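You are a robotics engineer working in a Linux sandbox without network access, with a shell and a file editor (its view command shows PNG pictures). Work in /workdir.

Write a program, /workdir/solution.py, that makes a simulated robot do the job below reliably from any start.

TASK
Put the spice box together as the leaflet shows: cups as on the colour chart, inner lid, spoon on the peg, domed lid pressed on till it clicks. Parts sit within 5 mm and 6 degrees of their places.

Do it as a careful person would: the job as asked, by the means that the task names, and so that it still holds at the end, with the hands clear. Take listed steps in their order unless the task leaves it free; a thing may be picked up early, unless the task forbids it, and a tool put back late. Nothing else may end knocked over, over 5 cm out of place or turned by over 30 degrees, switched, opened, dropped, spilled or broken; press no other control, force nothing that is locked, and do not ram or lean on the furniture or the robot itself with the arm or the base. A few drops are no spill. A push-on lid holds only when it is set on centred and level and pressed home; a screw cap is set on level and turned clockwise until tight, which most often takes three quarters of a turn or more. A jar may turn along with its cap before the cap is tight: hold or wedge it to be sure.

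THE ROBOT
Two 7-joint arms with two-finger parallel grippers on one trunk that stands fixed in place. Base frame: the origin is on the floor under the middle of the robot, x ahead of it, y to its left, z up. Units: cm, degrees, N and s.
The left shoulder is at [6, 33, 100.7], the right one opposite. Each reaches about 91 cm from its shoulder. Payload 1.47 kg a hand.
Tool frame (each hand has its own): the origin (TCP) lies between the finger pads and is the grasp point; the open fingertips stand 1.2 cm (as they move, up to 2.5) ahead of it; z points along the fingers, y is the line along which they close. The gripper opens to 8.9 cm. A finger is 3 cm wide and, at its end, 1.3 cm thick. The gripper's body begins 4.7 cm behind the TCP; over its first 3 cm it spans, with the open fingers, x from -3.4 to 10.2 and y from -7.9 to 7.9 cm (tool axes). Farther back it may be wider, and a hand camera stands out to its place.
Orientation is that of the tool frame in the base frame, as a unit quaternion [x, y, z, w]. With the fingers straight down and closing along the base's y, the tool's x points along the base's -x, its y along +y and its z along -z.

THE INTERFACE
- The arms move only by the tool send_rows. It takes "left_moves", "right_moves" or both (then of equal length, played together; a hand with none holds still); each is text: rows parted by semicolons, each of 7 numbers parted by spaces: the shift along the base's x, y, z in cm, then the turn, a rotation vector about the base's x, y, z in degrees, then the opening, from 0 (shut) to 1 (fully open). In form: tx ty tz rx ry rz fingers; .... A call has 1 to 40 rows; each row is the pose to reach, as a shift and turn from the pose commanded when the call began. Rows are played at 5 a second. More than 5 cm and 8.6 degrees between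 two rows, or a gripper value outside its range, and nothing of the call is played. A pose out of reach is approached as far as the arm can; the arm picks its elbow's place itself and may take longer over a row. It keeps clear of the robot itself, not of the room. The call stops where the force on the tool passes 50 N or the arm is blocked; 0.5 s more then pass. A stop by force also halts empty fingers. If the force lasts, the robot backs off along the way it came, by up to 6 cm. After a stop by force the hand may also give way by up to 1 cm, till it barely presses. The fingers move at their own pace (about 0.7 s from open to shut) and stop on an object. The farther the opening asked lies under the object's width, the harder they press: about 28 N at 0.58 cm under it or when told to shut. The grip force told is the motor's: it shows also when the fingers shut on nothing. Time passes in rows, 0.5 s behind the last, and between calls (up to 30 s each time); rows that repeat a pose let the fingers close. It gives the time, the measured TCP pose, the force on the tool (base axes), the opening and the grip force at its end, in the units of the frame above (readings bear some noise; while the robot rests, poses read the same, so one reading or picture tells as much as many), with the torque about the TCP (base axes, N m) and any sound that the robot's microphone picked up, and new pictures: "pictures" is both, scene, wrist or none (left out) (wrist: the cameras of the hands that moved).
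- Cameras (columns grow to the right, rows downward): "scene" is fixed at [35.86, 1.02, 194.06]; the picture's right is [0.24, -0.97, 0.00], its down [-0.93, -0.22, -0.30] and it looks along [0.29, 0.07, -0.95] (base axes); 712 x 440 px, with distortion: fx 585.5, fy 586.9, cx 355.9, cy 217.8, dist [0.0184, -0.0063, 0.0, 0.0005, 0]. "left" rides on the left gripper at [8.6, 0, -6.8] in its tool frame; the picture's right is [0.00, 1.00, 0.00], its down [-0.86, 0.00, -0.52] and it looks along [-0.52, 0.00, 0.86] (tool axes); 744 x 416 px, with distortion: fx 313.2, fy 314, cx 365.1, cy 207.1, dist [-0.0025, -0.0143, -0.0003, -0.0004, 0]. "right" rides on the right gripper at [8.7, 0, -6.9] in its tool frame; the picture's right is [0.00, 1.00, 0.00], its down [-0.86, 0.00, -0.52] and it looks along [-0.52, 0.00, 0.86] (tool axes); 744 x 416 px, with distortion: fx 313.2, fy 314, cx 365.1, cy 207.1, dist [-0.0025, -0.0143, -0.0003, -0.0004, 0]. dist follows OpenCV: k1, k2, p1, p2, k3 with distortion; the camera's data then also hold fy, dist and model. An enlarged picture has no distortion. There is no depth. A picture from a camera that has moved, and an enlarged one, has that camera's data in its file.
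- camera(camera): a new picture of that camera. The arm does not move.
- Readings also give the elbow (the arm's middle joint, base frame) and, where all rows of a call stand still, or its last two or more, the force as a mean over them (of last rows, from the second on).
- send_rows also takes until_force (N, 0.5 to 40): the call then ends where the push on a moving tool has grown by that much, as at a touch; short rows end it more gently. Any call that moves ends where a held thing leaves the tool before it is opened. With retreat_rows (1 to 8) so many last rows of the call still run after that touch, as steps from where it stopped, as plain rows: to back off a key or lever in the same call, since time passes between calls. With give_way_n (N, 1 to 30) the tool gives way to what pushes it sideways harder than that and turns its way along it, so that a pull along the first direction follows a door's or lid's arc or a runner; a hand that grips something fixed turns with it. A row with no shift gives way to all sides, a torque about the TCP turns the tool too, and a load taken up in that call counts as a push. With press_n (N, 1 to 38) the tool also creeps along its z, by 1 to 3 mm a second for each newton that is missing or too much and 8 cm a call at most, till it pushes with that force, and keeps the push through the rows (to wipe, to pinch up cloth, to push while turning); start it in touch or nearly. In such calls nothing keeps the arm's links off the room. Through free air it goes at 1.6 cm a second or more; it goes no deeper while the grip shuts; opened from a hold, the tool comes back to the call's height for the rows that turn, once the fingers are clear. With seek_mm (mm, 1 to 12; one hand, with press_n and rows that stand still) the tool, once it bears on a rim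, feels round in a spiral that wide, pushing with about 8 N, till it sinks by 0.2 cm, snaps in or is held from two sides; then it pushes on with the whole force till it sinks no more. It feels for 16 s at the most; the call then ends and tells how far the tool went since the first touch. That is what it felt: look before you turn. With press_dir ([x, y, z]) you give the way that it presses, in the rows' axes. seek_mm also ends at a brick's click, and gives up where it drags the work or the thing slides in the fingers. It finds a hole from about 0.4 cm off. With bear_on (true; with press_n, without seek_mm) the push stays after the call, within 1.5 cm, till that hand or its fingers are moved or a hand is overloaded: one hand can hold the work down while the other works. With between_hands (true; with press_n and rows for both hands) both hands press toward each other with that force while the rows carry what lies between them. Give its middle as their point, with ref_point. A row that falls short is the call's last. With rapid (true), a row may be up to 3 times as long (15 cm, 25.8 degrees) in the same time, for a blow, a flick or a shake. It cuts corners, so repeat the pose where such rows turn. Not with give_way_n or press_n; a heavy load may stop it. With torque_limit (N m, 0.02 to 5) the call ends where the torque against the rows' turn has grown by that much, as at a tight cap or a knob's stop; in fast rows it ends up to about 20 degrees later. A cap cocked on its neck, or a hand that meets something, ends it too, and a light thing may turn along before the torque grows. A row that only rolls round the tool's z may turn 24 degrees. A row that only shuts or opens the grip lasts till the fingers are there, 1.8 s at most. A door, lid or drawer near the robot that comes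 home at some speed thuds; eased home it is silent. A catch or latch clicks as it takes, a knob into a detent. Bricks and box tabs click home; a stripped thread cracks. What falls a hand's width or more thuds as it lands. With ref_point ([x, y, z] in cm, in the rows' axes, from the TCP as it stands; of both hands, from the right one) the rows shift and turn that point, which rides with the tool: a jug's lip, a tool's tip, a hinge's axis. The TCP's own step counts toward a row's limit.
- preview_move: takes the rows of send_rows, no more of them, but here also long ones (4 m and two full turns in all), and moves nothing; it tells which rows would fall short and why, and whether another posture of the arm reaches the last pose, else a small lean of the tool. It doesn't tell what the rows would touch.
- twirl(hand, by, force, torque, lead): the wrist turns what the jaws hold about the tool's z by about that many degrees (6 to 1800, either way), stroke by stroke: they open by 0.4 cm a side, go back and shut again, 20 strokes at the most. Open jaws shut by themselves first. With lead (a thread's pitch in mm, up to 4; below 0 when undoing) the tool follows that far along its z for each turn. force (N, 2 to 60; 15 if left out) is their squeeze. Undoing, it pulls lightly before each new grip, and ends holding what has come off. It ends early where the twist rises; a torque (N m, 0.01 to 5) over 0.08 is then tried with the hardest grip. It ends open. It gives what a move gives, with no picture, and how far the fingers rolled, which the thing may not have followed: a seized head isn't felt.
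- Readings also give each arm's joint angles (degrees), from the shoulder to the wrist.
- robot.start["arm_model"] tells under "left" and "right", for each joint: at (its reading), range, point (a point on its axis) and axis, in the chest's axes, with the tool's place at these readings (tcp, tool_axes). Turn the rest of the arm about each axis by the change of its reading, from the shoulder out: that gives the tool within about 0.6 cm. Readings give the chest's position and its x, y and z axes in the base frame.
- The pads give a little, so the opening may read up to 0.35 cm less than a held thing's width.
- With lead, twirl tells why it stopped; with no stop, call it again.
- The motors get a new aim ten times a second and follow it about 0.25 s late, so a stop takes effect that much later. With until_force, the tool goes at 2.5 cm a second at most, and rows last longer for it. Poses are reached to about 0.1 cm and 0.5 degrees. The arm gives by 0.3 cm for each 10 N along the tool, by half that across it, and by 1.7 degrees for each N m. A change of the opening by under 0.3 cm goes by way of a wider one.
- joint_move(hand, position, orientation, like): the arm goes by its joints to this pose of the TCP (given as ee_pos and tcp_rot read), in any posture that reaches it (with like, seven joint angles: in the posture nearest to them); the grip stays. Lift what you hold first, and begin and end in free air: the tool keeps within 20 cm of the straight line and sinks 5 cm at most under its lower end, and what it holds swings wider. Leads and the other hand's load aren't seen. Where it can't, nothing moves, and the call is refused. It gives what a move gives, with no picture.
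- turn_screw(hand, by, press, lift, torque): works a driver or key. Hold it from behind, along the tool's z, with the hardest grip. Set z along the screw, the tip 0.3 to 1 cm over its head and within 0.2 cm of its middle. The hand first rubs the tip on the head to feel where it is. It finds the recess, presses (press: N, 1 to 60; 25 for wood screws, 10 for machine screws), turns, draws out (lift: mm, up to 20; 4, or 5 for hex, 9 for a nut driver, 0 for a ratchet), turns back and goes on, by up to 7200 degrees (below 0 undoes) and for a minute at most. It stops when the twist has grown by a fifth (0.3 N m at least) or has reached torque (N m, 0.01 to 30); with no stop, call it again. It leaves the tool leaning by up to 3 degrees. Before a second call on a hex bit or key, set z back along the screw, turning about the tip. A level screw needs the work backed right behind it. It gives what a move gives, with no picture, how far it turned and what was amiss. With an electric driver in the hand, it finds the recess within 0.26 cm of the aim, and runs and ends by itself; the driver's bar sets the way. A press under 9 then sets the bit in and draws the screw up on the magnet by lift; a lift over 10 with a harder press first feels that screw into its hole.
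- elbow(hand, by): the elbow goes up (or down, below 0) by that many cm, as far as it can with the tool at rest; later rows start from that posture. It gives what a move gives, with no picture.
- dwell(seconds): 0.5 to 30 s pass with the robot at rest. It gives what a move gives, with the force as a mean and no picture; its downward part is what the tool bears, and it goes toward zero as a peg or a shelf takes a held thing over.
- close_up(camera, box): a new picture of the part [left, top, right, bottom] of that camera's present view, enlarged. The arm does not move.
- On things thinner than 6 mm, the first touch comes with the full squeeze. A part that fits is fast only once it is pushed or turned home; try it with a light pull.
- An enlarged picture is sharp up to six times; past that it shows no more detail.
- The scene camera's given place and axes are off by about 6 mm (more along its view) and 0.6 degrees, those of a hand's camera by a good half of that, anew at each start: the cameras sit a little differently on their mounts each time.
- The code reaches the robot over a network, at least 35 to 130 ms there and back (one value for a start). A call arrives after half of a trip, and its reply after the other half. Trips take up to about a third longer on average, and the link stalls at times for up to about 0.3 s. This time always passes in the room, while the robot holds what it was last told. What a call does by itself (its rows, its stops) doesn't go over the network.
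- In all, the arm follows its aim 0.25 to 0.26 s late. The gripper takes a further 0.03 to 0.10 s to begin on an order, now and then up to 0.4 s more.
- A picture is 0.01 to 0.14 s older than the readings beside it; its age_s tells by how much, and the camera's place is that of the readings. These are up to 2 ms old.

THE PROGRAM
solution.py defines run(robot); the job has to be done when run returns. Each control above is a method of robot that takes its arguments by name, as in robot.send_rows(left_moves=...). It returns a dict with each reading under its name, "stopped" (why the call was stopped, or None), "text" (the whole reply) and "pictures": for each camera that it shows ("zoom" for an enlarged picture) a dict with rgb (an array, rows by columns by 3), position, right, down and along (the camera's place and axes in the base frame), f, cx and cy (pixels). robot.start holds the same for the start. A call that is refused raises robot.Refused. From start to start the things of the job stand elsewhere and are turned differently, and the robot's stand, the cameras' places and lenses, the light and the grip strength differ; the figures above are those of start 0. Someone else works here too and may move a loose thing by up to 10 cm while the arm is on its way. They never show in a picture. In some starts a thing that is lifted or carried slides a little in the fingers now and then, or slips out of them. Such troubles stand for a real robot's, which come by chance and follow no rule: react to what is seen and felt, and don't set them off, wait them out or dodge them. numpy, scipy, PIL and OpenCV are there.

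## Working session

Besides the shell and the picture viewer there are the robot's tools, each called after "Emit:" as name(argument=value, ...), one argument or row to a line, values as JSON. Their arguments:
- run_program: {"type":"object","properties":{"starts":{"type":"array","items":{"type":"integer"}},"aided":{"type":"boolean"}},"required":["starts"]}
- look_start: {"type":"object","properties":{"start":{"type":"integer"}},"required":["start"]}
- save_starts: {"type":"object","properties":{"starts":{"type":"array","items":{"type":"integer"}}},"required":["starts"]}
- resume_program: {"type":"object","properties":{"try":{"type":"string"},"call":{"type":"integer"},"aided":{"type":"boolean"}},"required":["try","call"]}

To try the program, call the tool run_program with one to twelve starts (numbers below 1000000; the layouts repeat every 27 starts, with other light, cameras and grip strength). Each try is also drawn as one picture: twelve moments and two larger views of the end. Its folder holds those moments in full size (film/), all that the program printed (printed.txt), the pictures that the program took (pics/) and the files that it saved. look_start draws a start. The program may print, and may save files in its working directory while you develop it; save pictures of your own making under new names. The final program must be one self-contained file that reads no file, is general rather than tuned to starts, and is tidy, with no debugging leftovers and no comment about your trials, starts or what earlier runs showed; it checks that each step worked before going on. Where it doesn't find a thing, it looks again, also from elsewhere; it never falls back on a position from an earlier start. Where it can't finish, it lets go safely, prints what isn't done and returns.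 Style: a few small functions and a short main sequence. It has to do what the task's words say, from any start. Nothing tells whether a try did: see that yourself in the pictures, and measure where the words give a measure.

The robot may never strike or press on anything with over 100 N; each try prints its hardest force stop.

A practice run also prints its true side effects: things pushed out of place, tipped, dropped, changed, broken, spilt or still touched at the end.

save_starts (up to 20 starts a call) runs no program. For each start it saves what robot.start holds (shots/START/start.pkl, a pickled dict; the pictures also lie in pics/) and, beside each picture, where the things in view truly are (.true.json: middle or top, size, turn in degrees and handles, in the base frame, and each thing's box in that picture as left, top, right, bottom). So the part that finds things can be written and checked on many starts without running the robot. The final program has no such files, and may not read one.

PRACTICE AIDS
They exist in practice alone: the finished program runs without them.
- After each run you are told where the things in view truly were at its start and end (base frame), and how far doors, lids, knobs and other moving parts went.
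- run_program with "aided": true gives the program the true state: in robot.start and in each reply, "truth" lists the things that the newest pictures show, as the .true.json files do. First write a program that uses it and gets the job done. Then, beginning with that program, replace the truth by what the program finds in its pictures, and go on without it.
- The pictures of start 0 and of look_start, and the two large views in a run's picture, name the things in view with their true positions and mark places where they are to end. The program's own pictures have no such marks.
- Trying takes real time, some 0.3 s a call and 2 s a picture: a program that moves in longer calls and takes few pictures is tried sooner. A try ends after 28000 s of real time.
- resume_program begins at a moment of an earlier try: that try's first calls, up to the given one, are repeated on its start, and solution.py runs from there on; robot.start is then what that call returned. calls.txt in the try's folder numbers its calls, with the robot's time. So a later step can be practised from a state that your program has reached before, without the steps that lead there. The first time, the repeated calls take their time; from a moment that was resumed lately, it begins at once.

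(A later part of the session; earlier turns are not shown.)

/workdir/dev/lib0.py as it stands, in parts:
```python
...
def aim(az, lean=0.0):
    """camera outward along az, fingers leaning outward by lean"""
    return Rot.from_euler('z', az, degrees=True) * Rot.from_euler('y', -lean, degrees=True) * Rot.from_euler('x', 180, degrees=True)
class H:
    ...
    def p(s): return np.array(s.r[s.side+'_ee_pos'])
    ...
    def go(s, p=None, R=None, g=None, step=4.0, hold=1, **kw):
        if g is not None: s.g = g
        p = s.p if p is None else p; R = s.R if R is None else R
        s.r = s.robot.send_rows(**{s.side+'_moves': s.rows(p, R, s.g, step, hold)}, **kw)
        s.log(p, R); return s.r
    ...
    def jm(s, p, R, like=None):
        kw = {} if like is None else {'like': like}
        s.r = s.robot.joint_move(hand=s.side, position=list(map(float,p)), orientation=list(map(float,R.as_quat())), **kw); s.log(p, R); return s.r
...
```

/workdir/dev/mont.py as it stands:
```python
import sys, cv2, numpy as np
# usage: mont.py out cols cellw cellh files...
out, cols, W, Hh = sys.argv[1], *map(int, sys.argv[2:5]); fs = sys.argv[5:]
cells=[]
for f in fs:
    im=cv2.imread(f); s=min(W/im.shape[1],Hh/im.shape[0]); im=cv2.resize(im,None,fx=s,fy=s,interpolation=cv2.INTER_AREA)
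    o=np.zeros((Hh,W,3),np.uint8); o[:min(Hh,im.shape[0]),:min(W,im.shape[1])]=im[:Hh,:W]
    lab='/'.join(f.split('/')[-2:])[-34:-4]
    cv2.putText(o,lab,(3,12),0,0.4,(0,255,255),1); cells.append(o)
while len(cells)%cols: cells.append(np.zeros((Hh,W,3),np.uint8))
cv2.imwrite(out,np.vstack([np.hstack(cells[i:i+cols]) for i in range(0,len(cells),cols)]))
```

View /workdir/runs/012_start3/film.png

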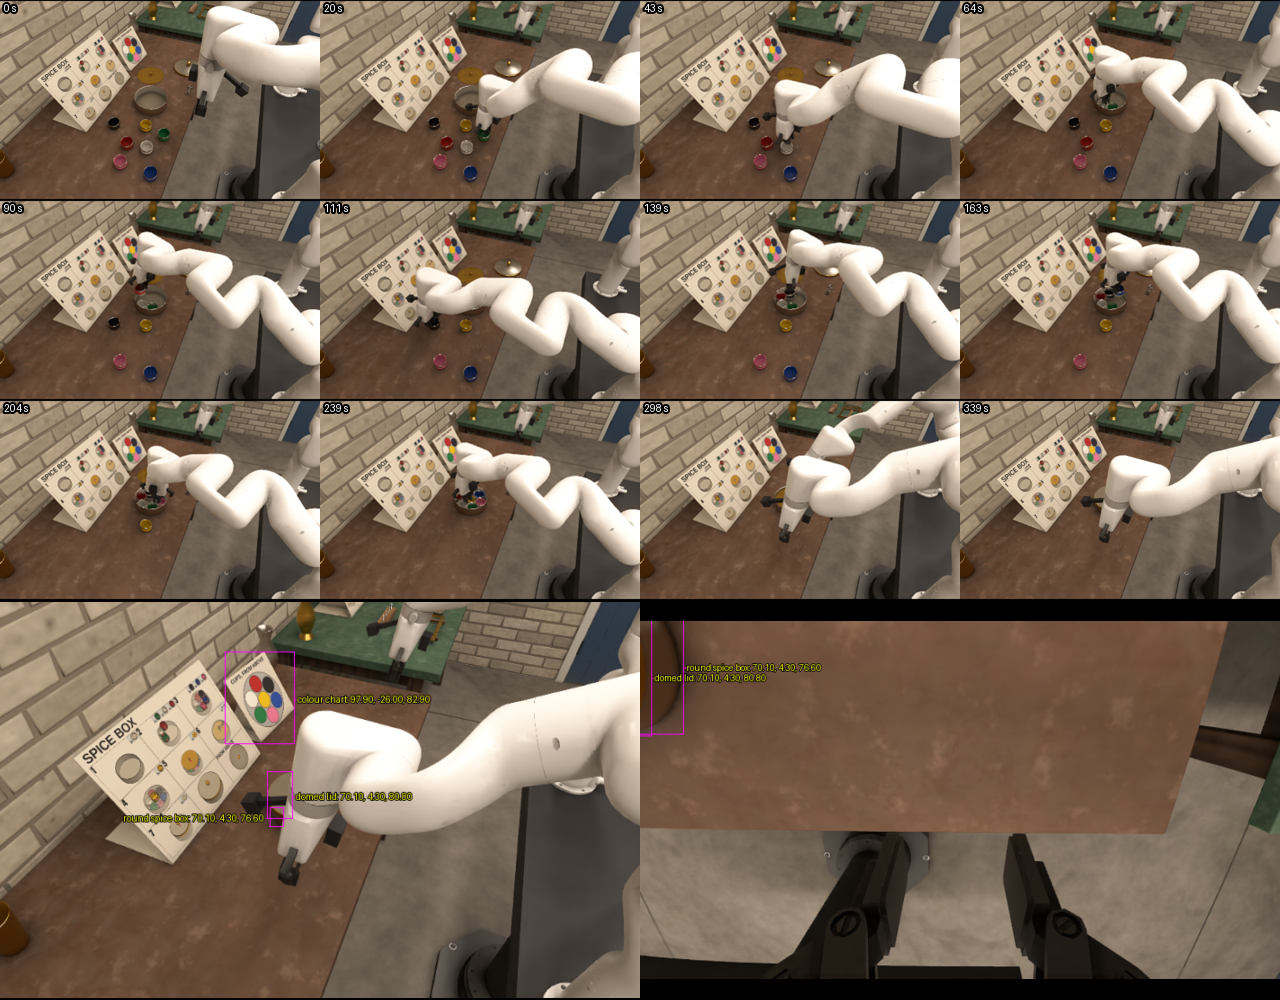

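```bash
cd /workdir; cut -c1-230 runs/012_start3/printed.txt | grep -v 'see held\|see hover\|placedbox' | head -130; ls runs/012_start3/*.png | xargs -n1 basename | tr '\n' ' '
```

```text
green lean 0 az -13.240519915187205 -20 -1
   grip 0.83
   down [ 0.17 -0.18  0.31] None [-1.5, 0.5, 0.4]
   floor [0.04 0.06 0.06] True [-0.1, 0.2, 0.7]
   see placed green [67.3, 9.0, 76.1] tilt 0 yaw -73.0 [74.4, 77.8]
   off [-2.8  4.6 -0.5] [-2.7   4.58  1.2 ]
white lean 0 az -3.5119426516989463 -30 -1
   grip 0.85
   down [ 0.07 -0.4   0.35] None [-0.2, -0.1, 0.0]
   floor [0.02 0.08 0.05] True [-0.4, 0.2, 0.0]
   see placed white [72.8, 9.1, 76.1] tilt 0 yaw -130.0 [74.4, 77.8]
   off [ 2.7  4.6 -0.5] [2.7  4.58 1.2 ]
red lean 9 az -1.9687672065237976 -30 -1
   grip 0.9
   down [-0.34 -0.21  0.25] None [0.1, 0.8, -0.2]
   floor [0.05 0.04 0.03] True [-1.0, -0.2, -0.2]
   see placed red [75.6, 4.5, 76.1] tilt 0 yaw -113.0 [74.4, 77.8]
   off [ 5.3  0.  -0.5] [5.2 0.  1.2]
black lean 9 az -7.134507118984463 30 1
   grip 0.92
   down [-0.41  0.01  0.17] None [-0.3, -0.7, -1.2]
   floor [-0.04  0.03  0.04] True [0.2, 0.2, -0.1]
   see placed black [72.9, -0.1, 76.1] tilt 0 yaw -24.0 [74.4, 77.8]
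   off [ 2.6 -4.5 -0.5] [ 2.7  -4.58  1.2 ]
blue lean 0 az 7.381818421919882 -30 1
   grip 0.83
   down [-0.04  0.36  0.3 ] None [-0.4, 0.2, -0.4]
   floor [ 0.03 -0.04 -0.06] True [0.1, 0.2, -0.4]
   see placed blue [67.6, -0.4, 76.1] tilt 0 yaw -131.0 [74.4, 77.8]
   off [-2.6 -4.7 -0.5] [-2.6  -4.58  1.2 ]
pink lean 0 az 5.765134557972358 -90 1
   grip 0.89
   down [-0.08  0.    0.19] None [0.1, -0.4, 0.0]
   floor [ 0.04  0.01 -0.01] True [0.3, -0.4, 0.1]
   see placed pink [64.9, 4.2, 76.1] tilt 0 yaw 157.0 [74.4, 77.8]
   off [-5.3 -0.1 -0.5] [-5.4  0.   1.2]
yellow lean 0 az -12.709772896347316 -24.08657724327233 1
   grip 0.84
   down [-0.02 -0.04  1.18] None [-0.5, -0.2, 0.2]
   see placed yellow [70.3, 4.5, 76.1] tilt 0 yaw -110.0 [74.4, 77.8]
   off [ 0.1  0.2 -0.5] [0.  0.  1.2]
t249.1 right to [ 75.4  -17.47  87.1 ] err [ 0.14 -0.01 -0.05] 0.11 w 3.06 ff 0.1 F [0.0, -1.0, 0.5] q [9.2, 36.5, 3.9, 93.3, -5.4, 22.3, 3.7]  
t251.0 right to [ 79.1  -16.65  80.26] err [0.06 0.01 0.06] 0.42 w 3.06 ff 0.0 F [-0.4, -0.9, 0.5] q [10.5, 61.0, 4.1, 54.0, -4.6, 53.2, 1.5]  
t253.3 right to [ 79.1  -16.65  77.26] err [-0.14 -0.07 -0.13] 0.11 w 3.06 ff 0.0 F [0.3, -0.5, -0.8] q [10.5, 63.0, 4.0, 55.7, -4.7, 49.6, 1.6]  
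t254.1 right to [ 79.1  -16.65  77.26] err [0.05 0.06 0.01] 0.00 w 3.06 ff 0.1 F [0.2, 0.0, 0.1] q [10.6, 63.6, 4.0, 54.4, -4.7, 50.2, 1.6]  
t254.9 right to [ 79.1  -16.65  77.26] err [ 0.03  0.01 -0.03] 0.00 w 3.06 ff 0.1 F [-0.2, 0.2, -0.3] q [10.6, 63.6, 4.0, 54.5, -4.7, 50.2, 1.6]  
t256.6 right to [ 79.13 -16.64  77.23] err [0.01 0.01 0.01] 0.00 w 1.19 ff 27.9 F [-0.3, 0.6, -0.4] q [10.6, 63.6, 4.0, 54.5, -4.7, 50.2, 1.6]  
t258.2 right to [ 79.1  -16.65  83.76] err [-0.02 -0.02  0.03] 0.00 w 1.19 ff 27.9 F [0.0, -0.2, -1.6] q [10.5, 58.2, 4.2, 53.3, -4.4, 56.7, 1.4]  
t260.3 right to [70.02  4.2  83.96] err [-0.16 -0.09 -0.05] 0.24 w 1.19 ff 27.4 F [-0.4, 0.3, -0.4] q [25.5, 54.7, 8.2, 59.8, -7.8, 54.0, 3.4]  
t261.4 right to [70.12  4.3  83.56] err [ 0.07 -0.03  0.07] 0.03 w 1.19 ff 27.9 F [-0.7, -0.1, -0.8] q [25.8, 56.1, 8.0, 57.8, -7.9, 54.7, 3.4]  
t262.3 right to [70.12  4.3  83.56] err [ 0.02  0.03 -0.14] 0.11 w 1.19 ff 28.2 F [-0.1, 0.3, -1.4] q [25.8, 56.3, 8.0, 57.8, -7.9, 54.5, 3.5]  
t263.1 right to [70.12  4.3  83.56] err [-0.    0.03  0.16] 0.00 w 1.19 ff 28.0 F [-0.2, 0.9, -1.7] q [25.8, 56.0, 8.0, 57.7, -7.9, 54.8, 3.5]  
t264.0 right to [70.12  4.3  83.56] err [ 0.02  0.06 -0.06] 0.00 w 1.19 ff 28.1 F [-0.2, -0.6, -2.2] q [25.8, 56.2, 8.0, 57.7, -7.9, 54.6, 3.5]  
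t264.8 right to [70.12  4.3  83.56] err [ 0.07 -0.03  0.  ] 0.00 w 1.19 ff 27.9 F [-0.5, -0.2, -0.1] q [25.7, 56.2, 8.0, 57.7, -7.9, 54.6, 3.4]  
t267.8 right to [70.12  4.3  80.56] err [0.02 0.05 0.47] 0.00 w 1.19 ff 27.9 F [0.2, -0.1, -0.1] q [25.9, 57.9, 7.8, 58.8, -8.1, 51.8, 3.7] stopped in row 12 (right hand): the force on the tool changed by as much as was asked; the
t269.4 right to [70.14  4.35 81.03] err [0. 0. 0.] 0.00 w 3.07 ff 0.0 F [0.7, -0.3, 0.7] q [25.9, 57.9, 7.8, 58.8, -8.1, 51.8, 3.7]  
t270.7 right to [70.14  4.35 86.03] err [-0.1   0.06 -0.05] 0.13 w 3.07 ff 0.2 F [-0.6, -0.2, 0.0] q [26.0, 54.6, 8.1, 56.6, -7.7, 57.3, 3.4]  
t271.9 right to [66.74  2.29 88.6 ] err [ 0.13 -0.08 -0.04] 0.45 w 8.88 ff 0.1 F [-0.2, -0.4, -0.1] q [23.0, 33.8, 8.0, 95.0, -9.2, 24.0, 6.0]  
   see placed brass [70.3, 4.5, 78.9] tilt 0 yaw -69.0 [77.8, 80.1]
   see peg brass [70.3, 4.5, 78.9] tilt 0 yaw -69.0 [77.8, 80.1]
t274.6 right to [ 51.11 -14.05  84.5 ] err [-0.08 -0.1   0.26] 0.37 w 3.98 ff 0.0 F [0.0, 0.5, 0.3] q [13.0, 4.4, 9.3, 145.4, -1.9, 5.0, 1.0]  
t277.1 right to [54.85 -9.95 79.91] err [ 0.1   0.1  -0.18] 0.43 w 3.98 ff 0.0 F [-0.2, -0.6, 0.3] q [1.2, 24.9, 22.4, 119.8, 0.2, 29.2, -52.1]  
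t279.2 right to [54.85 -9.95 76.91] err [-0.07  0.07  0.03] 0.16 w 3.98 ff 0.1 F [-0.7, 0.6, -0.3] q [2.2, 28.3, 21.2, 120.4, -1.1, 25.2, -51.6]  
t280.0 right to [54.85 -9.95 76.91] err [-0.01 -0.05  0.04] 0.00 w 3.98 ff 0.1 F [0.0, -0.7, -0.3] q [2.0, 28.3, 21.2, 120.4, -1.1, 25.2, -51.8]  
t280.9 right to [54.85 -9.95 76.91] err [-0.04 -0.03 -0.1 ] 0.00 w 3.98 ff 0.1 F [0.1, -0.7, -0.5] q [2.1, 28.4, 21.2, 120.4, -1.2, 25.1, -51.7]  
t282.3 right to [54.81 -9.98 76.81] err [-0.01  0.03  0.01] 0.00 w 2.28 ff 28.3 F [0.1, 0.4, 0.7] q [2.1, 28.4, 21.1, 120.4, -1.2, 25.1, -51.7]  
t283.9 right to [54.85 -9.95 83.71] err [ 0.01  0.04 -0.01] 0.26 w 2.28 ff 27.5 F [0.1, 0.6, -0.6] q [-0.2, 19.9, 24.0, 119.0, 2.0, 34.9, -52.6]  
t286.1 right to [70.26  4.35 83.81] err [ 0.04  0.   -0.15] 0.14 w 2.28 ff 27.8 F [-0.3, 0.3, 1.1] q [19.9, 62.6, 18.1, 46.7, -8.0, 63.7, -44.7]  
t287.3 right to [70.26  4.45 83.41] err [0.07 0.02 0.07] 0.00 w 2.28 ff 28.3 F [0.1, 0.4, 0.3] q [20.1, 63.2, 18.0, 45.9, -8.0, 63.9, -44.7]  
t288.1 right to [70.26  4.45 83.41] err [-0.01 -0.04  0.06] 0.00 w 2.28 ff 27.8 F [0.7, -0.5, -0.2] q [20.0, 62.7, 18.1, 46.8, -8.0, 63.5, -44.6]  
   see aligned brass [70.3, 4.5, 78.9] tilt 0 yaw -69.0 [77.8, 80.1]
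t293.1 right to [70.26  4.45 80.71] err [ 0.   -0.02  0.21] 0.19 w 2.28 ff 28.0 F [0.1, 0.7, 2.9] q [19.8, 64.1, 17.9, 48.4, -8.2, 60.4, -44.8]  
t294.6 right to [70.26  4.43 80.92] err [ 0.01 -0.05 -0.11] 0.16 w 3.65 ff 0.0 F [0.6, -0.7, 2.2] q [19.8, 64.3, 17.9, 48.4, -8.2, 60.4, -44.9]  
t295.8 right to [70.27  4.38 85.81] err [-0.07  0.03 -0.01] 0.16 w 3.65 ff 0.1 F [-0.4, 0.1, 0.1] q [20.1, 61.3, 18.1, 45.5, -7.7, 66.0, -44.5]  
t298.0 right to [66.74  2.29 88.6 ] err [ 0.01 -0.01  0.  ] 0.29 w 8.86 ff 0.0 F [0.2, -0.2, 0.5] q [25.6, 33.3, 5.1, 95.9, -5.4, 22.8, 3.6]  
   see placed spice [70.2, 1.8, 78.6] tilt 0 yaw -90.0 [78.1, 79.0]
t301.1 right to [ 56.8  -31.42  90.6 ] err [-0.24 -0.01 -0.05] 0.38 w 4.87 ff 0.0 F [-0.6, -0.2, 0.3] q [8.0, -0.3, -6.3, 136.4, 0.0, 22.2, -0.2]  
t302.9 right to [ 60.64 -31.3   83.2 ] err [ 0.15  0.03 -0.19] 0.29 w 4.87 ff 0.1 F [0.4, 0.7, -0.9] q [7.2, 19.7, -5.5, 118.6, 3.2, 32.7, -1.8]  
t304.9 right to [ 60.64 -31.3   80.2 ] err [ 0.08 -0.05  0.21] 0.11 w 4.87 ff 0.1 F [0.0, -0.1, -0.7] q [6.8, 22.6, -5.1, 119.4, 3.7, 28.9, -2.4]  
t305.8 right to [ 60.64 -31.3   80.2 ] err [-0.04  0.01 -0.01] 0.00 w 4.87 ff 0.1 F [0.8, -0.3, 0.1] q [6.8, 22.7, -5.1, 119.7, 3.8, 28.4, -2.3]  
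t306.6 right to [ 60.64 -31.3   80.2 ] err [-0.03  0.02  0.02] 0.00 w 4.87 ff 0.1 F [0.1, 0.3, -0.2] q [6.8, 22.7, -5.1, 119.7, 3.7, 28.5, -2.3]  
t308.2 right to [ 60.61 -31.28  80.22] err [-0.01 -0.01  0.  ] 0.00 w 2.55 ff 27.5 F [-1.6, -0.4, 1.4] q [6.9, 22.7, -5.1, 119.7, 3.7, 28.5, -2.3]  
t309.9 right to [ 60.64 -31.3   87.  ] err [-0.07 -0.02  0.06] 0.23 w 2.55 ff 27.4 F [-0.8, -0.6, -2.1] q [7.3, 15.2, -5.7, 117.3, 2.2, 38.7, -1.2]  
t312.9 right to [70.06  4.22 87.  ] err [ 0.34 -0.06 -0.11] 0.41 w 2.55 ff 27.8 F [0.5, 0.1, -2.1] q [27.9, 58.8, 4.9, 46.3, -4.8, 65.7, 1.6]  
t314.2 right to [69.66  4.32 86.  ] err [-0.05  0.07  0.02] 0.11 w 2.55 ff 28.2 F [0.6, -0.5, -2.7] q [28.2, 56.7, 4.9, 51.6, -4.8, 62.6, 2.3]  
t315.1 right to [69.66  4.32 86.  ] err [-0.03 -0.02 -0.  ] 0.00 w 2.55 ff 28.3 F [-0.5, 0.2, -2.5] q [28.1, 56.6, 4.9, 51.6, -4.8, 62.7, 2.2]  
t317.0 right to [69.66  4.32 83.4 ] err [-0.04  0.08  1.96] 0.38 w 2.55 ff 28.0 F [-0.5, 0.3, -1.4] q [28.3, 56.7, 4.7, 52.6, -5.1, 61.5, 2.6] stopped in row 6 (right hand): the force on the tool changed by as much as was asked; t
   see touch domed [69.8, 4.5, 81.8] tilt 1 yaw -57.0 [79.0, 84.6]
t318.4 right to [69.62  4.4  85.26] err [-0.04  0.    0.14] 0.74 w 2.55 ff 28.1 F [-0.7, 0.3, 0.9] q [28.0, 57.1, 5.1, 51.8, -4.8, 62.2, 1.9]  
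t joints allow a turn about the tool's z of: [190.0, -190.0] | chest position: [-0.0, 0.01, 100.69] | chest axes: [[1.0, 0.0, 0.0001], [0.0, 1.0, 0.0], [-0.0001, 0.0, 1.0]]
t319.6 right to [69.58  4.4  85.2 ] err [0.   0.   0.16] 0.25 w 2.55 ff 27.4 F [-1.9, 0.2, 3.9] q [28.1, 57.1, 4.9, 51.8, -4.9, 62.2, 2.0]  
t joints allow a turn about the tool's z of: [190.0, -190.0] | chest position: [-0.0, 0.01, 100.69] | chest axes: [[1.0, 0.0, 0.0002], [0.0, 1.0, 0.0], [-0.0002, 0.0, 1.0]]
t320.9 right to [69.58  4.4  85.06] err [-0.07 -0.14 -0.14] 0.16 w 2.55 ff 27.8 F [-0.2, -1.3, 2.1] q [28.0, 57.0, 5.0, 52.7, -4.9, 61.4, 1.9]  
t joints allow a turn about the tool's z of: [190.0, -190.0] | chest position: [-0.0, 0.01, 100.69] | chest axes: [[1.0, 0.0, 0.0001], [0.0, 1.0, 0.0], [-0.0001, 0.0, 1.0]]
t322.1 right to [69.51  4.26 84.52] err [0.12 0.04 0.35] 0.26 w 2.55 ff 27.7 F [0.3, -0.9, 5.0] q [28.0, 57.2, 4.9, 52.5, -4.9, 61.3, 2.1]  
t joints allow a turn about the tool's z of: [190.0, -190.0] | chest position: [-0.0, 0.01, 100.69] | chest axes: [[1.0, 0.0, 0.0001], [0.0, 1.0, 0.0], [-0.0001, 0.0, 1.0]]
t323.4 right to [69.63  4.3  84.37] err [ 0.25 -0.08  0.21] 0.57 w 2.55 ff 27.4 F [4.9, -0.8, 7.0] q [27.7, 57.2, 5.0, 53.1, -4.7, 60.1, 1.9]  
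joints allow a turn about the tool's z of: [190.0, -190.0] | chest position: [0.01, 0.01, 100.69] | chest axes: [[1.0, 0.0, 0.0], [0.0, 1.0, 0.0], [0.0, 0.0, 1.0]]
t324.6 right to [69.88  4.22 83.98] err [0.06 0.   0.48] 0.26 w 2.55 ff 28.2 F [3.8, -2.6, 11.9] q [27.8, 57.2, 4.9, 53.4, -4.8, 59.6, 2.1]  
joints allow a turn about the tool's z of: [190.0, -190.0] | chest position: [-0.01, 0.0, 100.69] | chest axes: [[1.0, 0.0, 0.0002], [0.0, 1.0, 0.0001], [-0.0002, -0.0001, 1.0]]
t325.8 right to [69.94  4.22 83.76] err [0.03 0.   0.57] 0.34 w 2.58 ff 27.4 F [-0.4, -4.5, 17.1] q [27.8, 57.2, 4.8, 53.8, -4.9, 59.1, 2.2]  
joints allow a turn about the tool's z of: [190.0, -190.0] | chest position: [-0.03, 0.0, 100.69] | chest axes: [[1.0, 0.0, 0.0004], [0.0, 1.0, 0.0001], [-0.0004, -0.0001, 1.0]] | heard: snap
t327.1 right to [69.97  4.22 83.53] err [0.08 0.06 0.2 ] 0.16 w 2.54 ff 27.9 F [1.2, -4.5, 19.6] q [27.8, 57.7, 4.8, 53.8, -5.0, 58.4, 2.2]  
t joints allow a turn about the tool's z of: [190.0, -190.0] | chest position: [-0.03, 0.0, 100.69] | chest axes: [[1.0, 0.0, 0.0005], [0.0, 1.0, 0.0001], [-0.0005, -0.0001, 1.0]]
['stopped', 'text', 'time', 'left_ee_pos', 'left_tcp_rot', 'left_contact_force', 'left_mean force', 'left_wrist_torque', 'left_gripper_width', 'left_finger_force', 'left_joint angles', 'left_elbow', 'right_ee_pos', 'right_tcp_rot'
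   see pressed domed [70.2, 4.3, 80.8] tilt 0 yaw -55.0 [78.2, 83.5]
t329.5 right to [70.05  4.28 84.73] err [-0.04  0.   -1.  ] 0.20 w 2.54 ff 27.6 F [6.4, 0.0, 9.0] q [27.9, 57.8, 4.8, 53.6, -5.0, 58.7, 2.2]  
   see pulled round [70.1, 4.3, 76.6] tilt 0 yaw -108.0 [74.0, 79.2]
t331.1 right to [70.01  4.28 82.73] err [-0.01  0.    1.  ] 0.00 w 2.54 ff 27.5 F [1.0, 0.0, 1.6] q [27.8, 57.7, 4.8, 53.8, -5.0, 58.6, 2.2] stopped in row 4 (right hand): the force on the tool changed by as much as was asked; the
t332.5 right to [70.    4.28 83.73] err [0.   0.   0.01] 0.00 w 4.87 ff 0.1 F [-0.4, -0.3, 0.0] q [27.8, 57.7, 4.8, 53.8, -5.0, 58.6, 2.2]  
t333.8 right to [70.    4.28 88.74] err [0.05 0.   0.01] 0.00 w 4.87 ff 0.1 F [0.2, -0.7, 0.6] q [28.0, 55.9, 5.0, 48.8, -4.8, 65.4, 1.9]  
t335.4 right to [66.74  2.29 94.6 ] err [-0.07  0.01 -0.08] 0.27 w 4.87 ff 0.0 F [0.5, -0.5, -1.3] q [25.4, 28.7, 5.7, 92.6, -4.9, 31.1, 3.2]  
   see placed domed [70.1, 4.3, 80.8] tilt 0 yaw -55.0 [78.2, 83.5]
t338.7 right to [ 58 -33  96] err [-0.02 -0.07  0.09] 0.27 w 4.87 ff 0.1 F [0.4, -0.2, 0.3] q [6.2, 2.9, -6.3, 117.6, 0.4, 49.4, -0.6]  
01_hover_green.png 01z_hover_green.png 02_held_green.png 02z_held_green.png 03_heldbox_round.png 03z_heldbox_round.png 04_placed_green.png 05_placedbox_round.png 05z_placedbox_round.png 06_hover_white.png 06z_hover_white.png 07_held_white.png 07z_held_white.png 08_heldbox_round.png 08z_heldbox_round.png 09_placed_white.png 10_placedbox_round.png 10z_placedbox_round.png 11_hover_red.png 11z_hover_red.png 12_held_red.png 12z_held_red.png 13_heldbox_round.png 13z_heldbox_round.png 14_placed_red.png 15_placedbox_round.png 15z_placedbox_round.png 16_hover_black.png 16z_hover_black.png 17_held_black.png 17z_held_black.png 18_heldbox_round.png 18z_heldbox_round.png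 19_placed_black.png 20_placedbox_round.png 20z_placedbox_round.png 21_hover_blue.png 21z_hover_blue.png 22_held_blue.png 22z_held_blue.png 23_heldbox_round.png 23z_heldbox_round.png 24_placed_blue.png 25_placedbox_round.png 25z_placedbox_round.png 26_hover_pink.png 26z_hover_pink.png 27_held_pink.png 27z_held_pink.png 28_heldbox_round.png 28z_heldbox_round.png 29_placed_pink.png 30_placedbox_round.png 30z_placedbox_round.png 31_hover_yellow.png 31z_hover_yellow.png 32_held_yellow.png 32z_held_yellow.png 33_heldbox_round.png 33z_heldbox_round.png 34_placed_yellow.png 35_placedbox_round.png 35z_placedbox_round.png 36_hover_brass.png 36z_hover_brass.png 37_held_brass.png 37z_held_brass.png 38_placed_brass.png 38z_placed_brass.png 39_peg_brass.png 39z_peg_brass.png 40_hover_spice.png 40z_hover_spice.png 41_held_spice.png 41z_held_spice.png 42_aligned_brass.png 42z_aligned_brass.png 43_placed_spice.png 43z_placed_spice.png 44_hover_domed.png 44z_hover_domed.png 45_held_domed.png 45z_held_domed.png 46_touch_domed.png 47_pressed_domed.png 48_pulled_round.png 49_placed_domed.png 49z_placed_domed.png film.png sl.png sr.png 
```

```bash
cd /workdir; R=runs/012_start3; python3 dev/mont.py pics/m.png 3 620 347 $R/sr.png $R/36_*.png $R/37_*.png $R/38_*.png $R/39z*.png $R/40_*.png $R/40z*.png $R/41_*.png $R/41z*.png $R/42z*.png $R/43_*.png $R/43z*.png;  python3 dev/mont.py pics/m2.png 3 620 347 $R/44_*.png $R/44z*.png $R/45_*.png $R/46_*.png $R/49_*.png $R/49z*.png $R/sl.png $R/35_*.png $R/35z*.png $R/32_*.png $R/27_*.png $R/17_*.png
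```

```text
(no output)
```

View /workdir/pics/m.png

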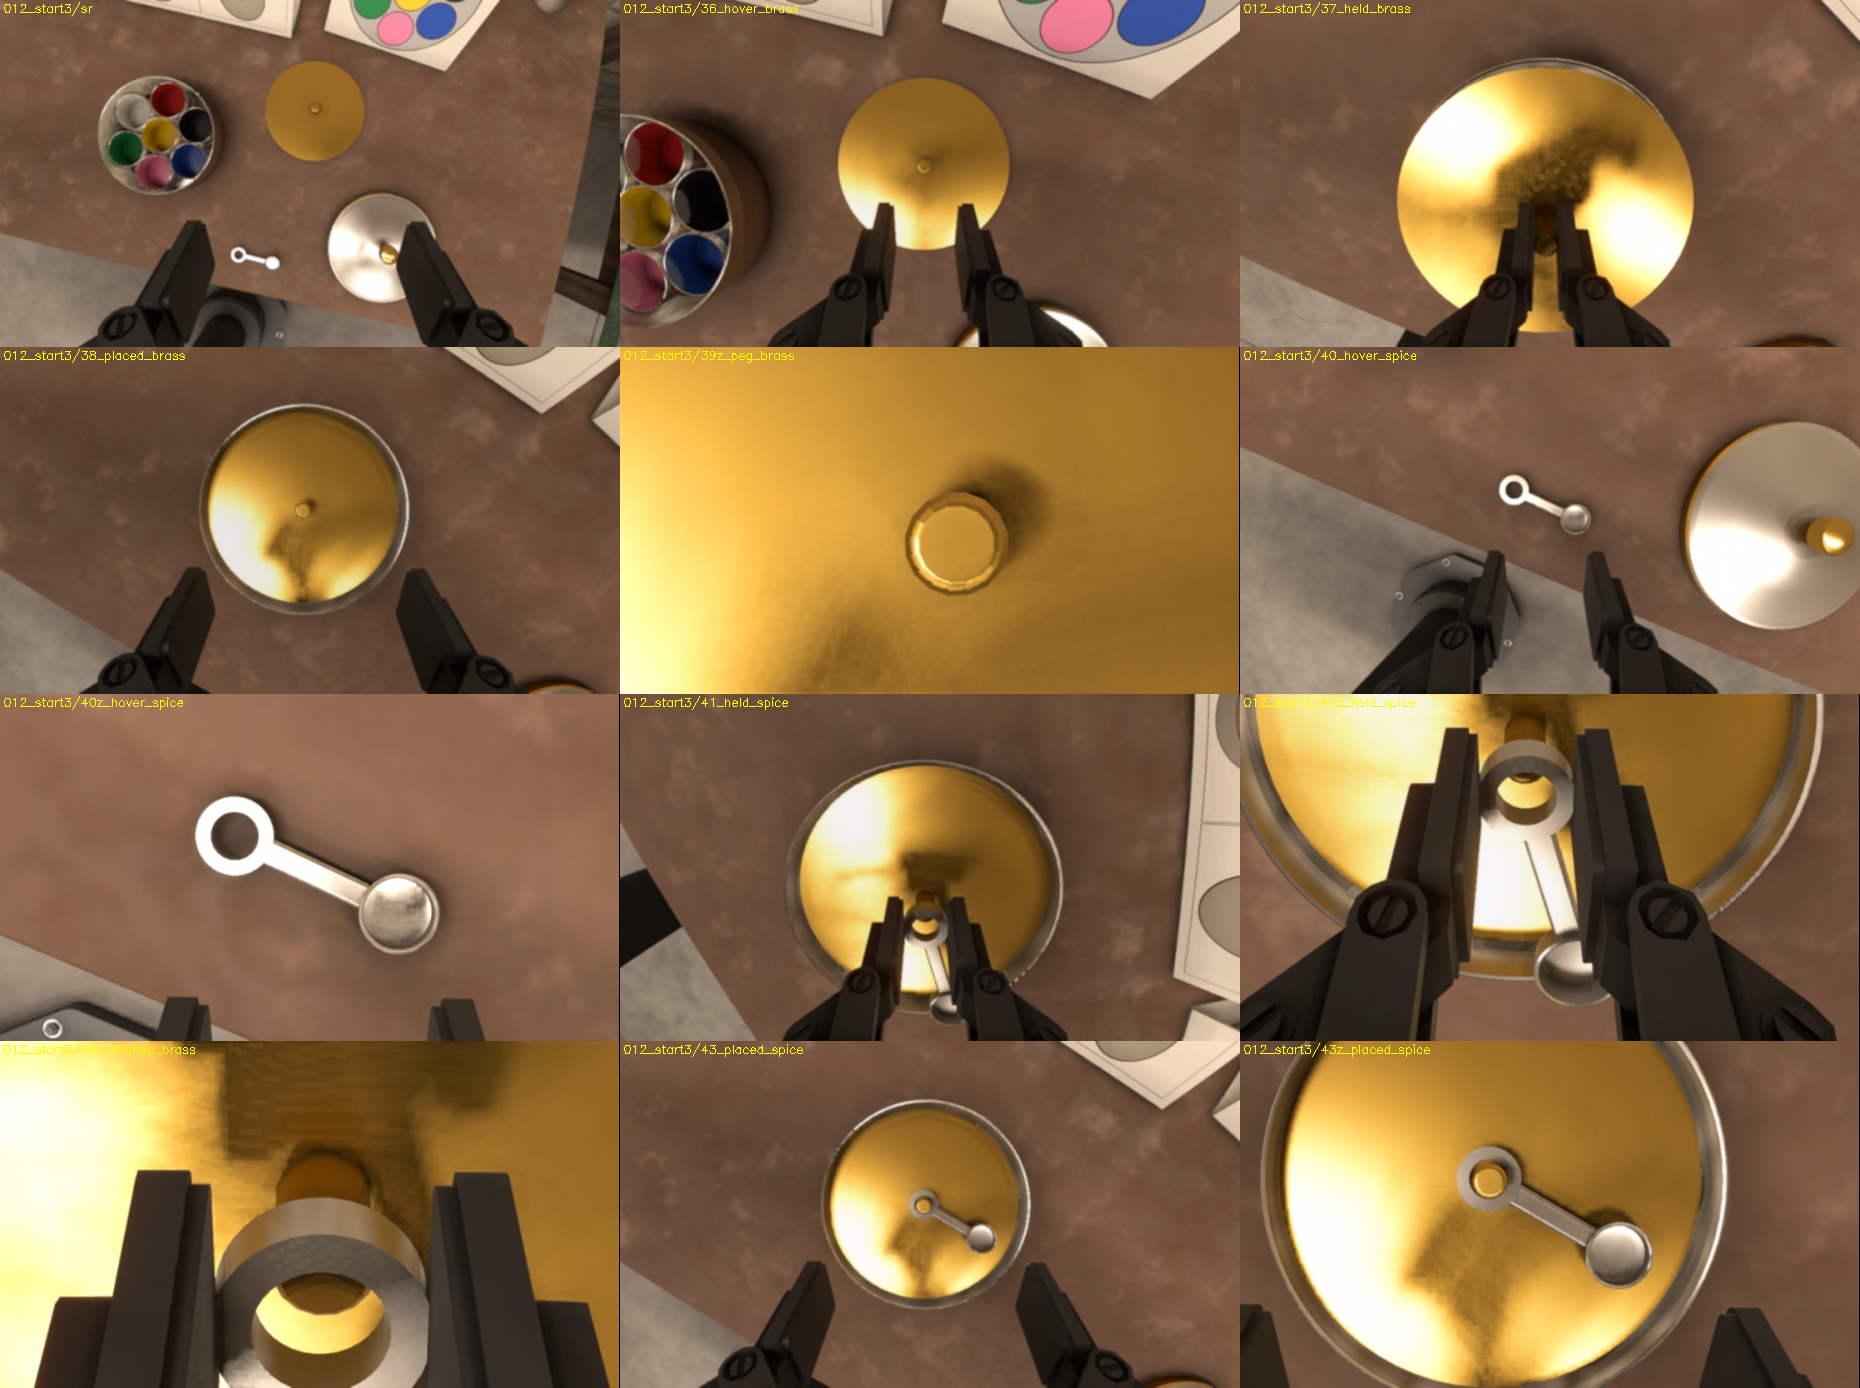

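View /workdir/pics/m2.png

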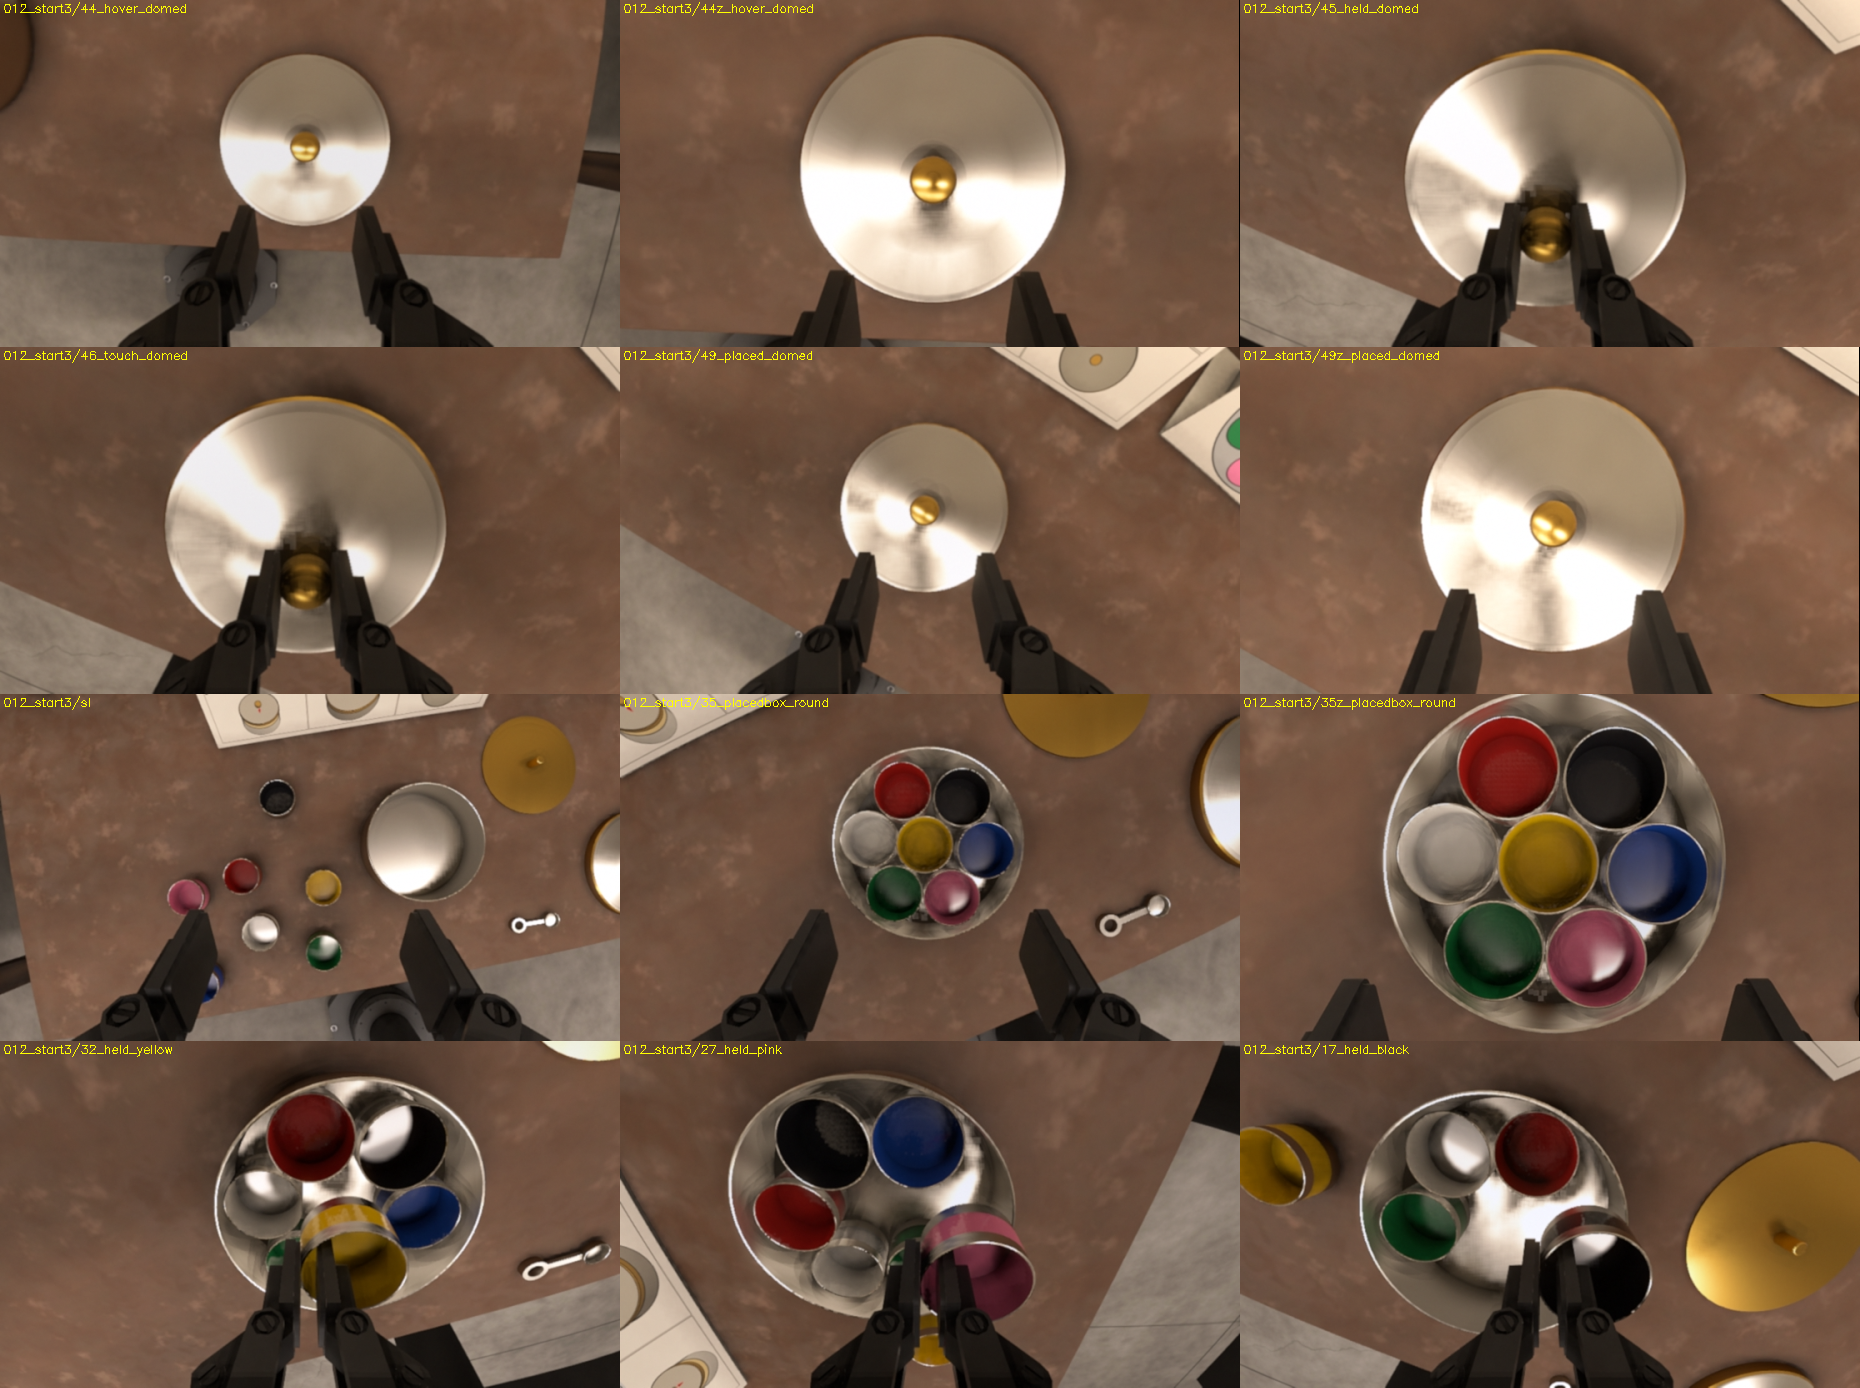

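```bash
cd /workdir; ls runs/003_start24 runs/003_start24/pics; cat dev/mont.py
```

```text
runs/003_start24:
box.png
calls.txt
chart.png
cups.png
dome.png
film
film.png
leaf.png
leaf1.png
leaf2.png
leaf3.png
leaf4.png
leaf5.png
lid.png
pics
printed.txt
solution.py
spoon.png

runs/003_start24/pics:
000_left.json
000_left.png
000_right.json
000_right.png
000_scene.json
000_scene.png
001_zoom.json
001_zoom.png
002_zoom.json
002_zoom.png
003_zoom.json
003_zoom.png
004_zoom.json
004_zoom.png
005_zoom.json
005_zoom.png
006_zoom.json
006_zoom.png
007_zoom.json
007_zoom.png
008_zoom.json
008_zoom.png
009_zoom.json
009_zoom.png
010_zoom.json
010_zoom.png
011_zoom.json
011_zoom.png
012_zoom.json
012_zoom.png
import sys, cv2, numpy as np
# usage: mont.py out cols cellw cellh files...
out, cols, W, Hh = sys.argv[1], *map(int, sys.argv[2:5]); fs = sys.argv[5:]
cells=[]
for f in fs:
    im=cv2.imread(f); s=min(W/im.shape[1],Hh/im.shape[0]); im=cv2.resize(im,None,fx=s,fy=s,interpolation=cv2.INTER_AREA)
    o=np.zeros((Hh,W,3),np.uint8); o[:min(Hh,im.shape[0]),:min(W,im.shape[1])]=im[:Hh,:W]
    lab='/'.join(f.split('/')[-2:])[-34:-4]
    cv2.putText(o,lab,(3,12),0,0.4,(0,255,255),1); cells.append(o)
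while len(cells)%cols: cells.append(np.zeros((Hh,W,3),np.uint8))
cv2.imwrite(out,np.vstack([np.hstack(cells[i:i+cols]) for i in range(0,len(cells),cols)]))
```

```bash
cd /workdir; R=runs/003_start24; python3 dev/mont.py pics/m.png 2 712 440 $R/leaf.png $R/leaf1.png $R/leaf2.png $R/leaf3.png $R/leaf4.png $R/leaf5.png
```

```text
(no output)
```

View /workdir/pics/m.png

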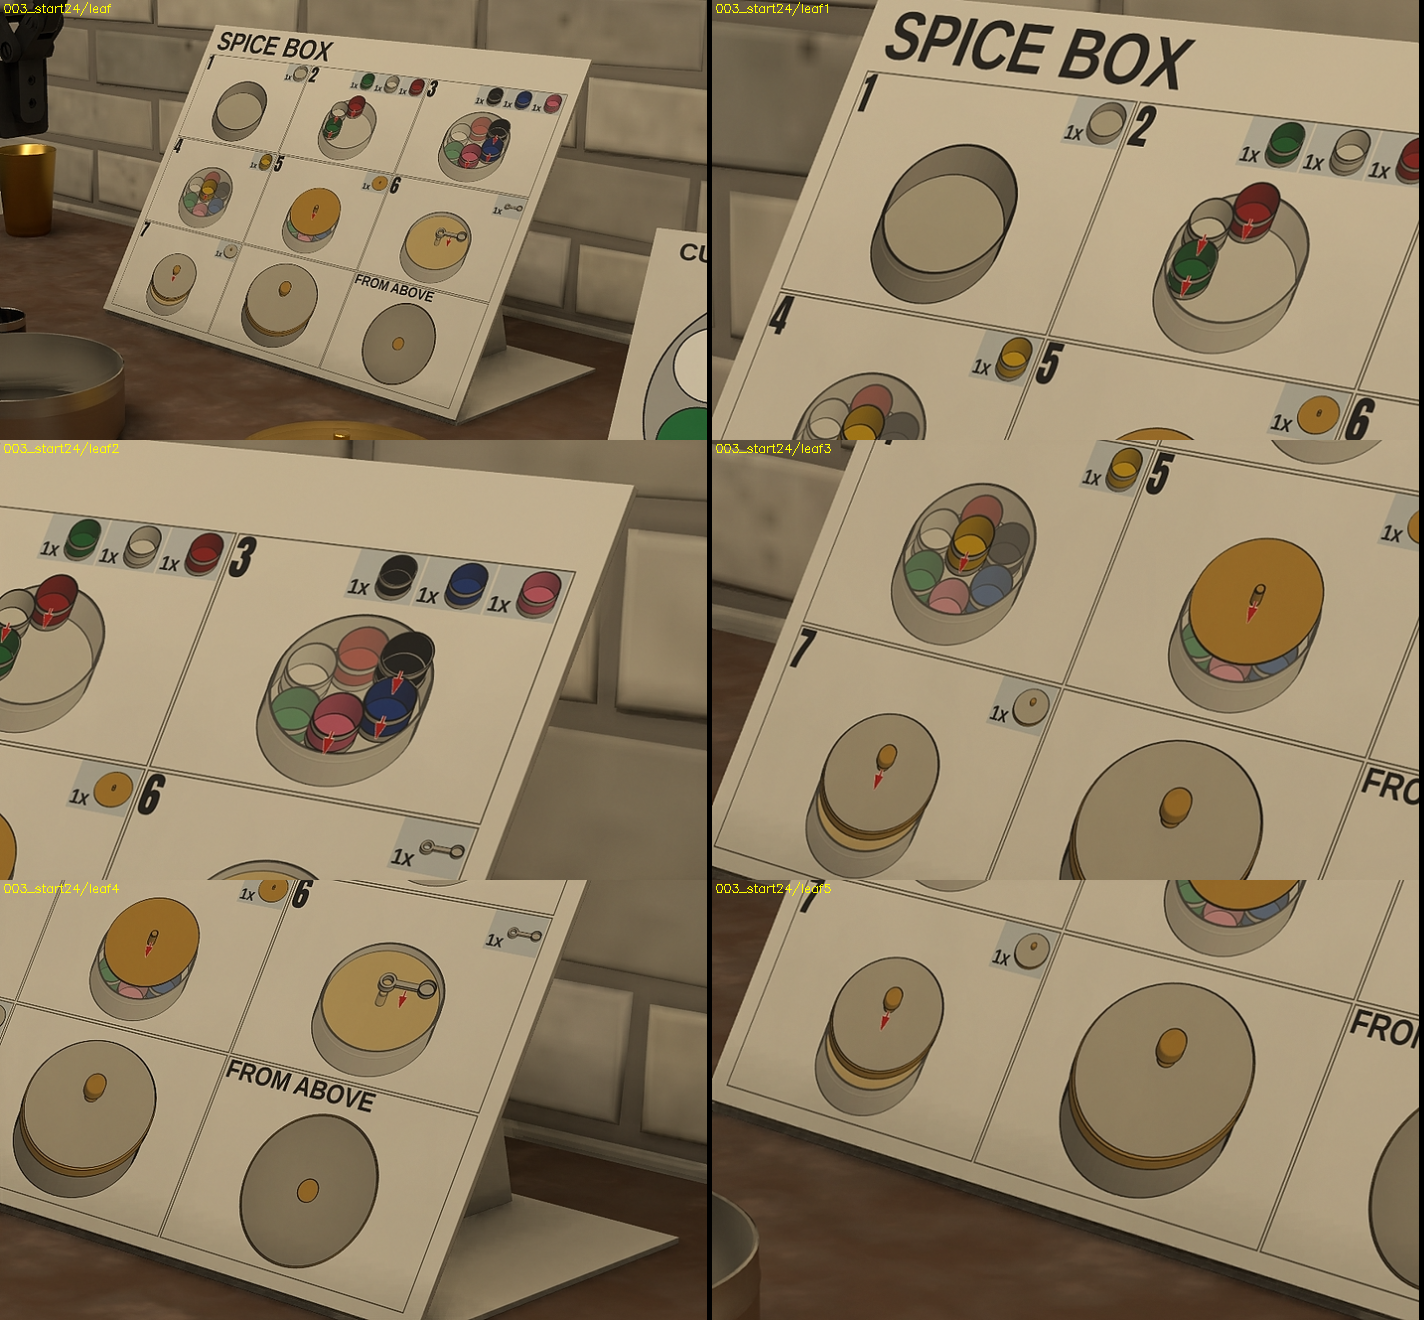

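```bash
cd /workdir; cat > dev/e8.py <<'E'
def run(robot):
    L = H(robot,'left'); L.log = lambda *a: None
    L.jm([58,33,96], aim(0,10), like=[0,3,0,117,0,50,0])
    L.go([68,10,92], aim(-20,5), g=0.2); p0 = L.p.copy(); R0 = L.R; cmd = np.zeros(3); out = {}
    def series(name, n, dz, rows, **kw):
        nonlocal cmd
        e = []
        for i in range(n):
            d = np.array([0,0,dz*(-1)**i]); 
            L.r = robot.send_rows(left_moves=';'.join('%.3f %.3f %.3f 0 0 0 0.2' % tuple(d*(j+1)/rows) for j in range(rows)), **kw); cmd = cmd+d
            e.append([*(L.p-p0-cmd), *(L.R*R0.inv()).as_rotvec(degrees=True), L.r['time']])
        e = np.array(e); out[name] = e; x = e[:,:6]-e[:,:6].mean(0)
        print(name, 'dt %.2f' % np.diff(e[:,6]).mean(), 'mean', e[:,:6].mean(0).round(2), 'sd', x.std(0).round(3), 'rho1', ((x[1:]*x[:-1]).mean(0)/x.var(0)).round(2), 'rho2', ((x[2:]*x[:-2]).mean(0)/x.var(0)).round(2))
    series('tiny', 40, 0.05, 1); series('short', 40, 0.4, 1); series('slow', 24, 1.0, 8); series('guard', 24, 0.5, 3, until_force=3); series('fast', 24, 4, 1); series('zero', 6, 0, 1)
    pickle.dump(out, open('w.pkl','wb'))
E
cat dev/lib0.py dev/e8.py > solution.py
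```

```text
(no output)
```

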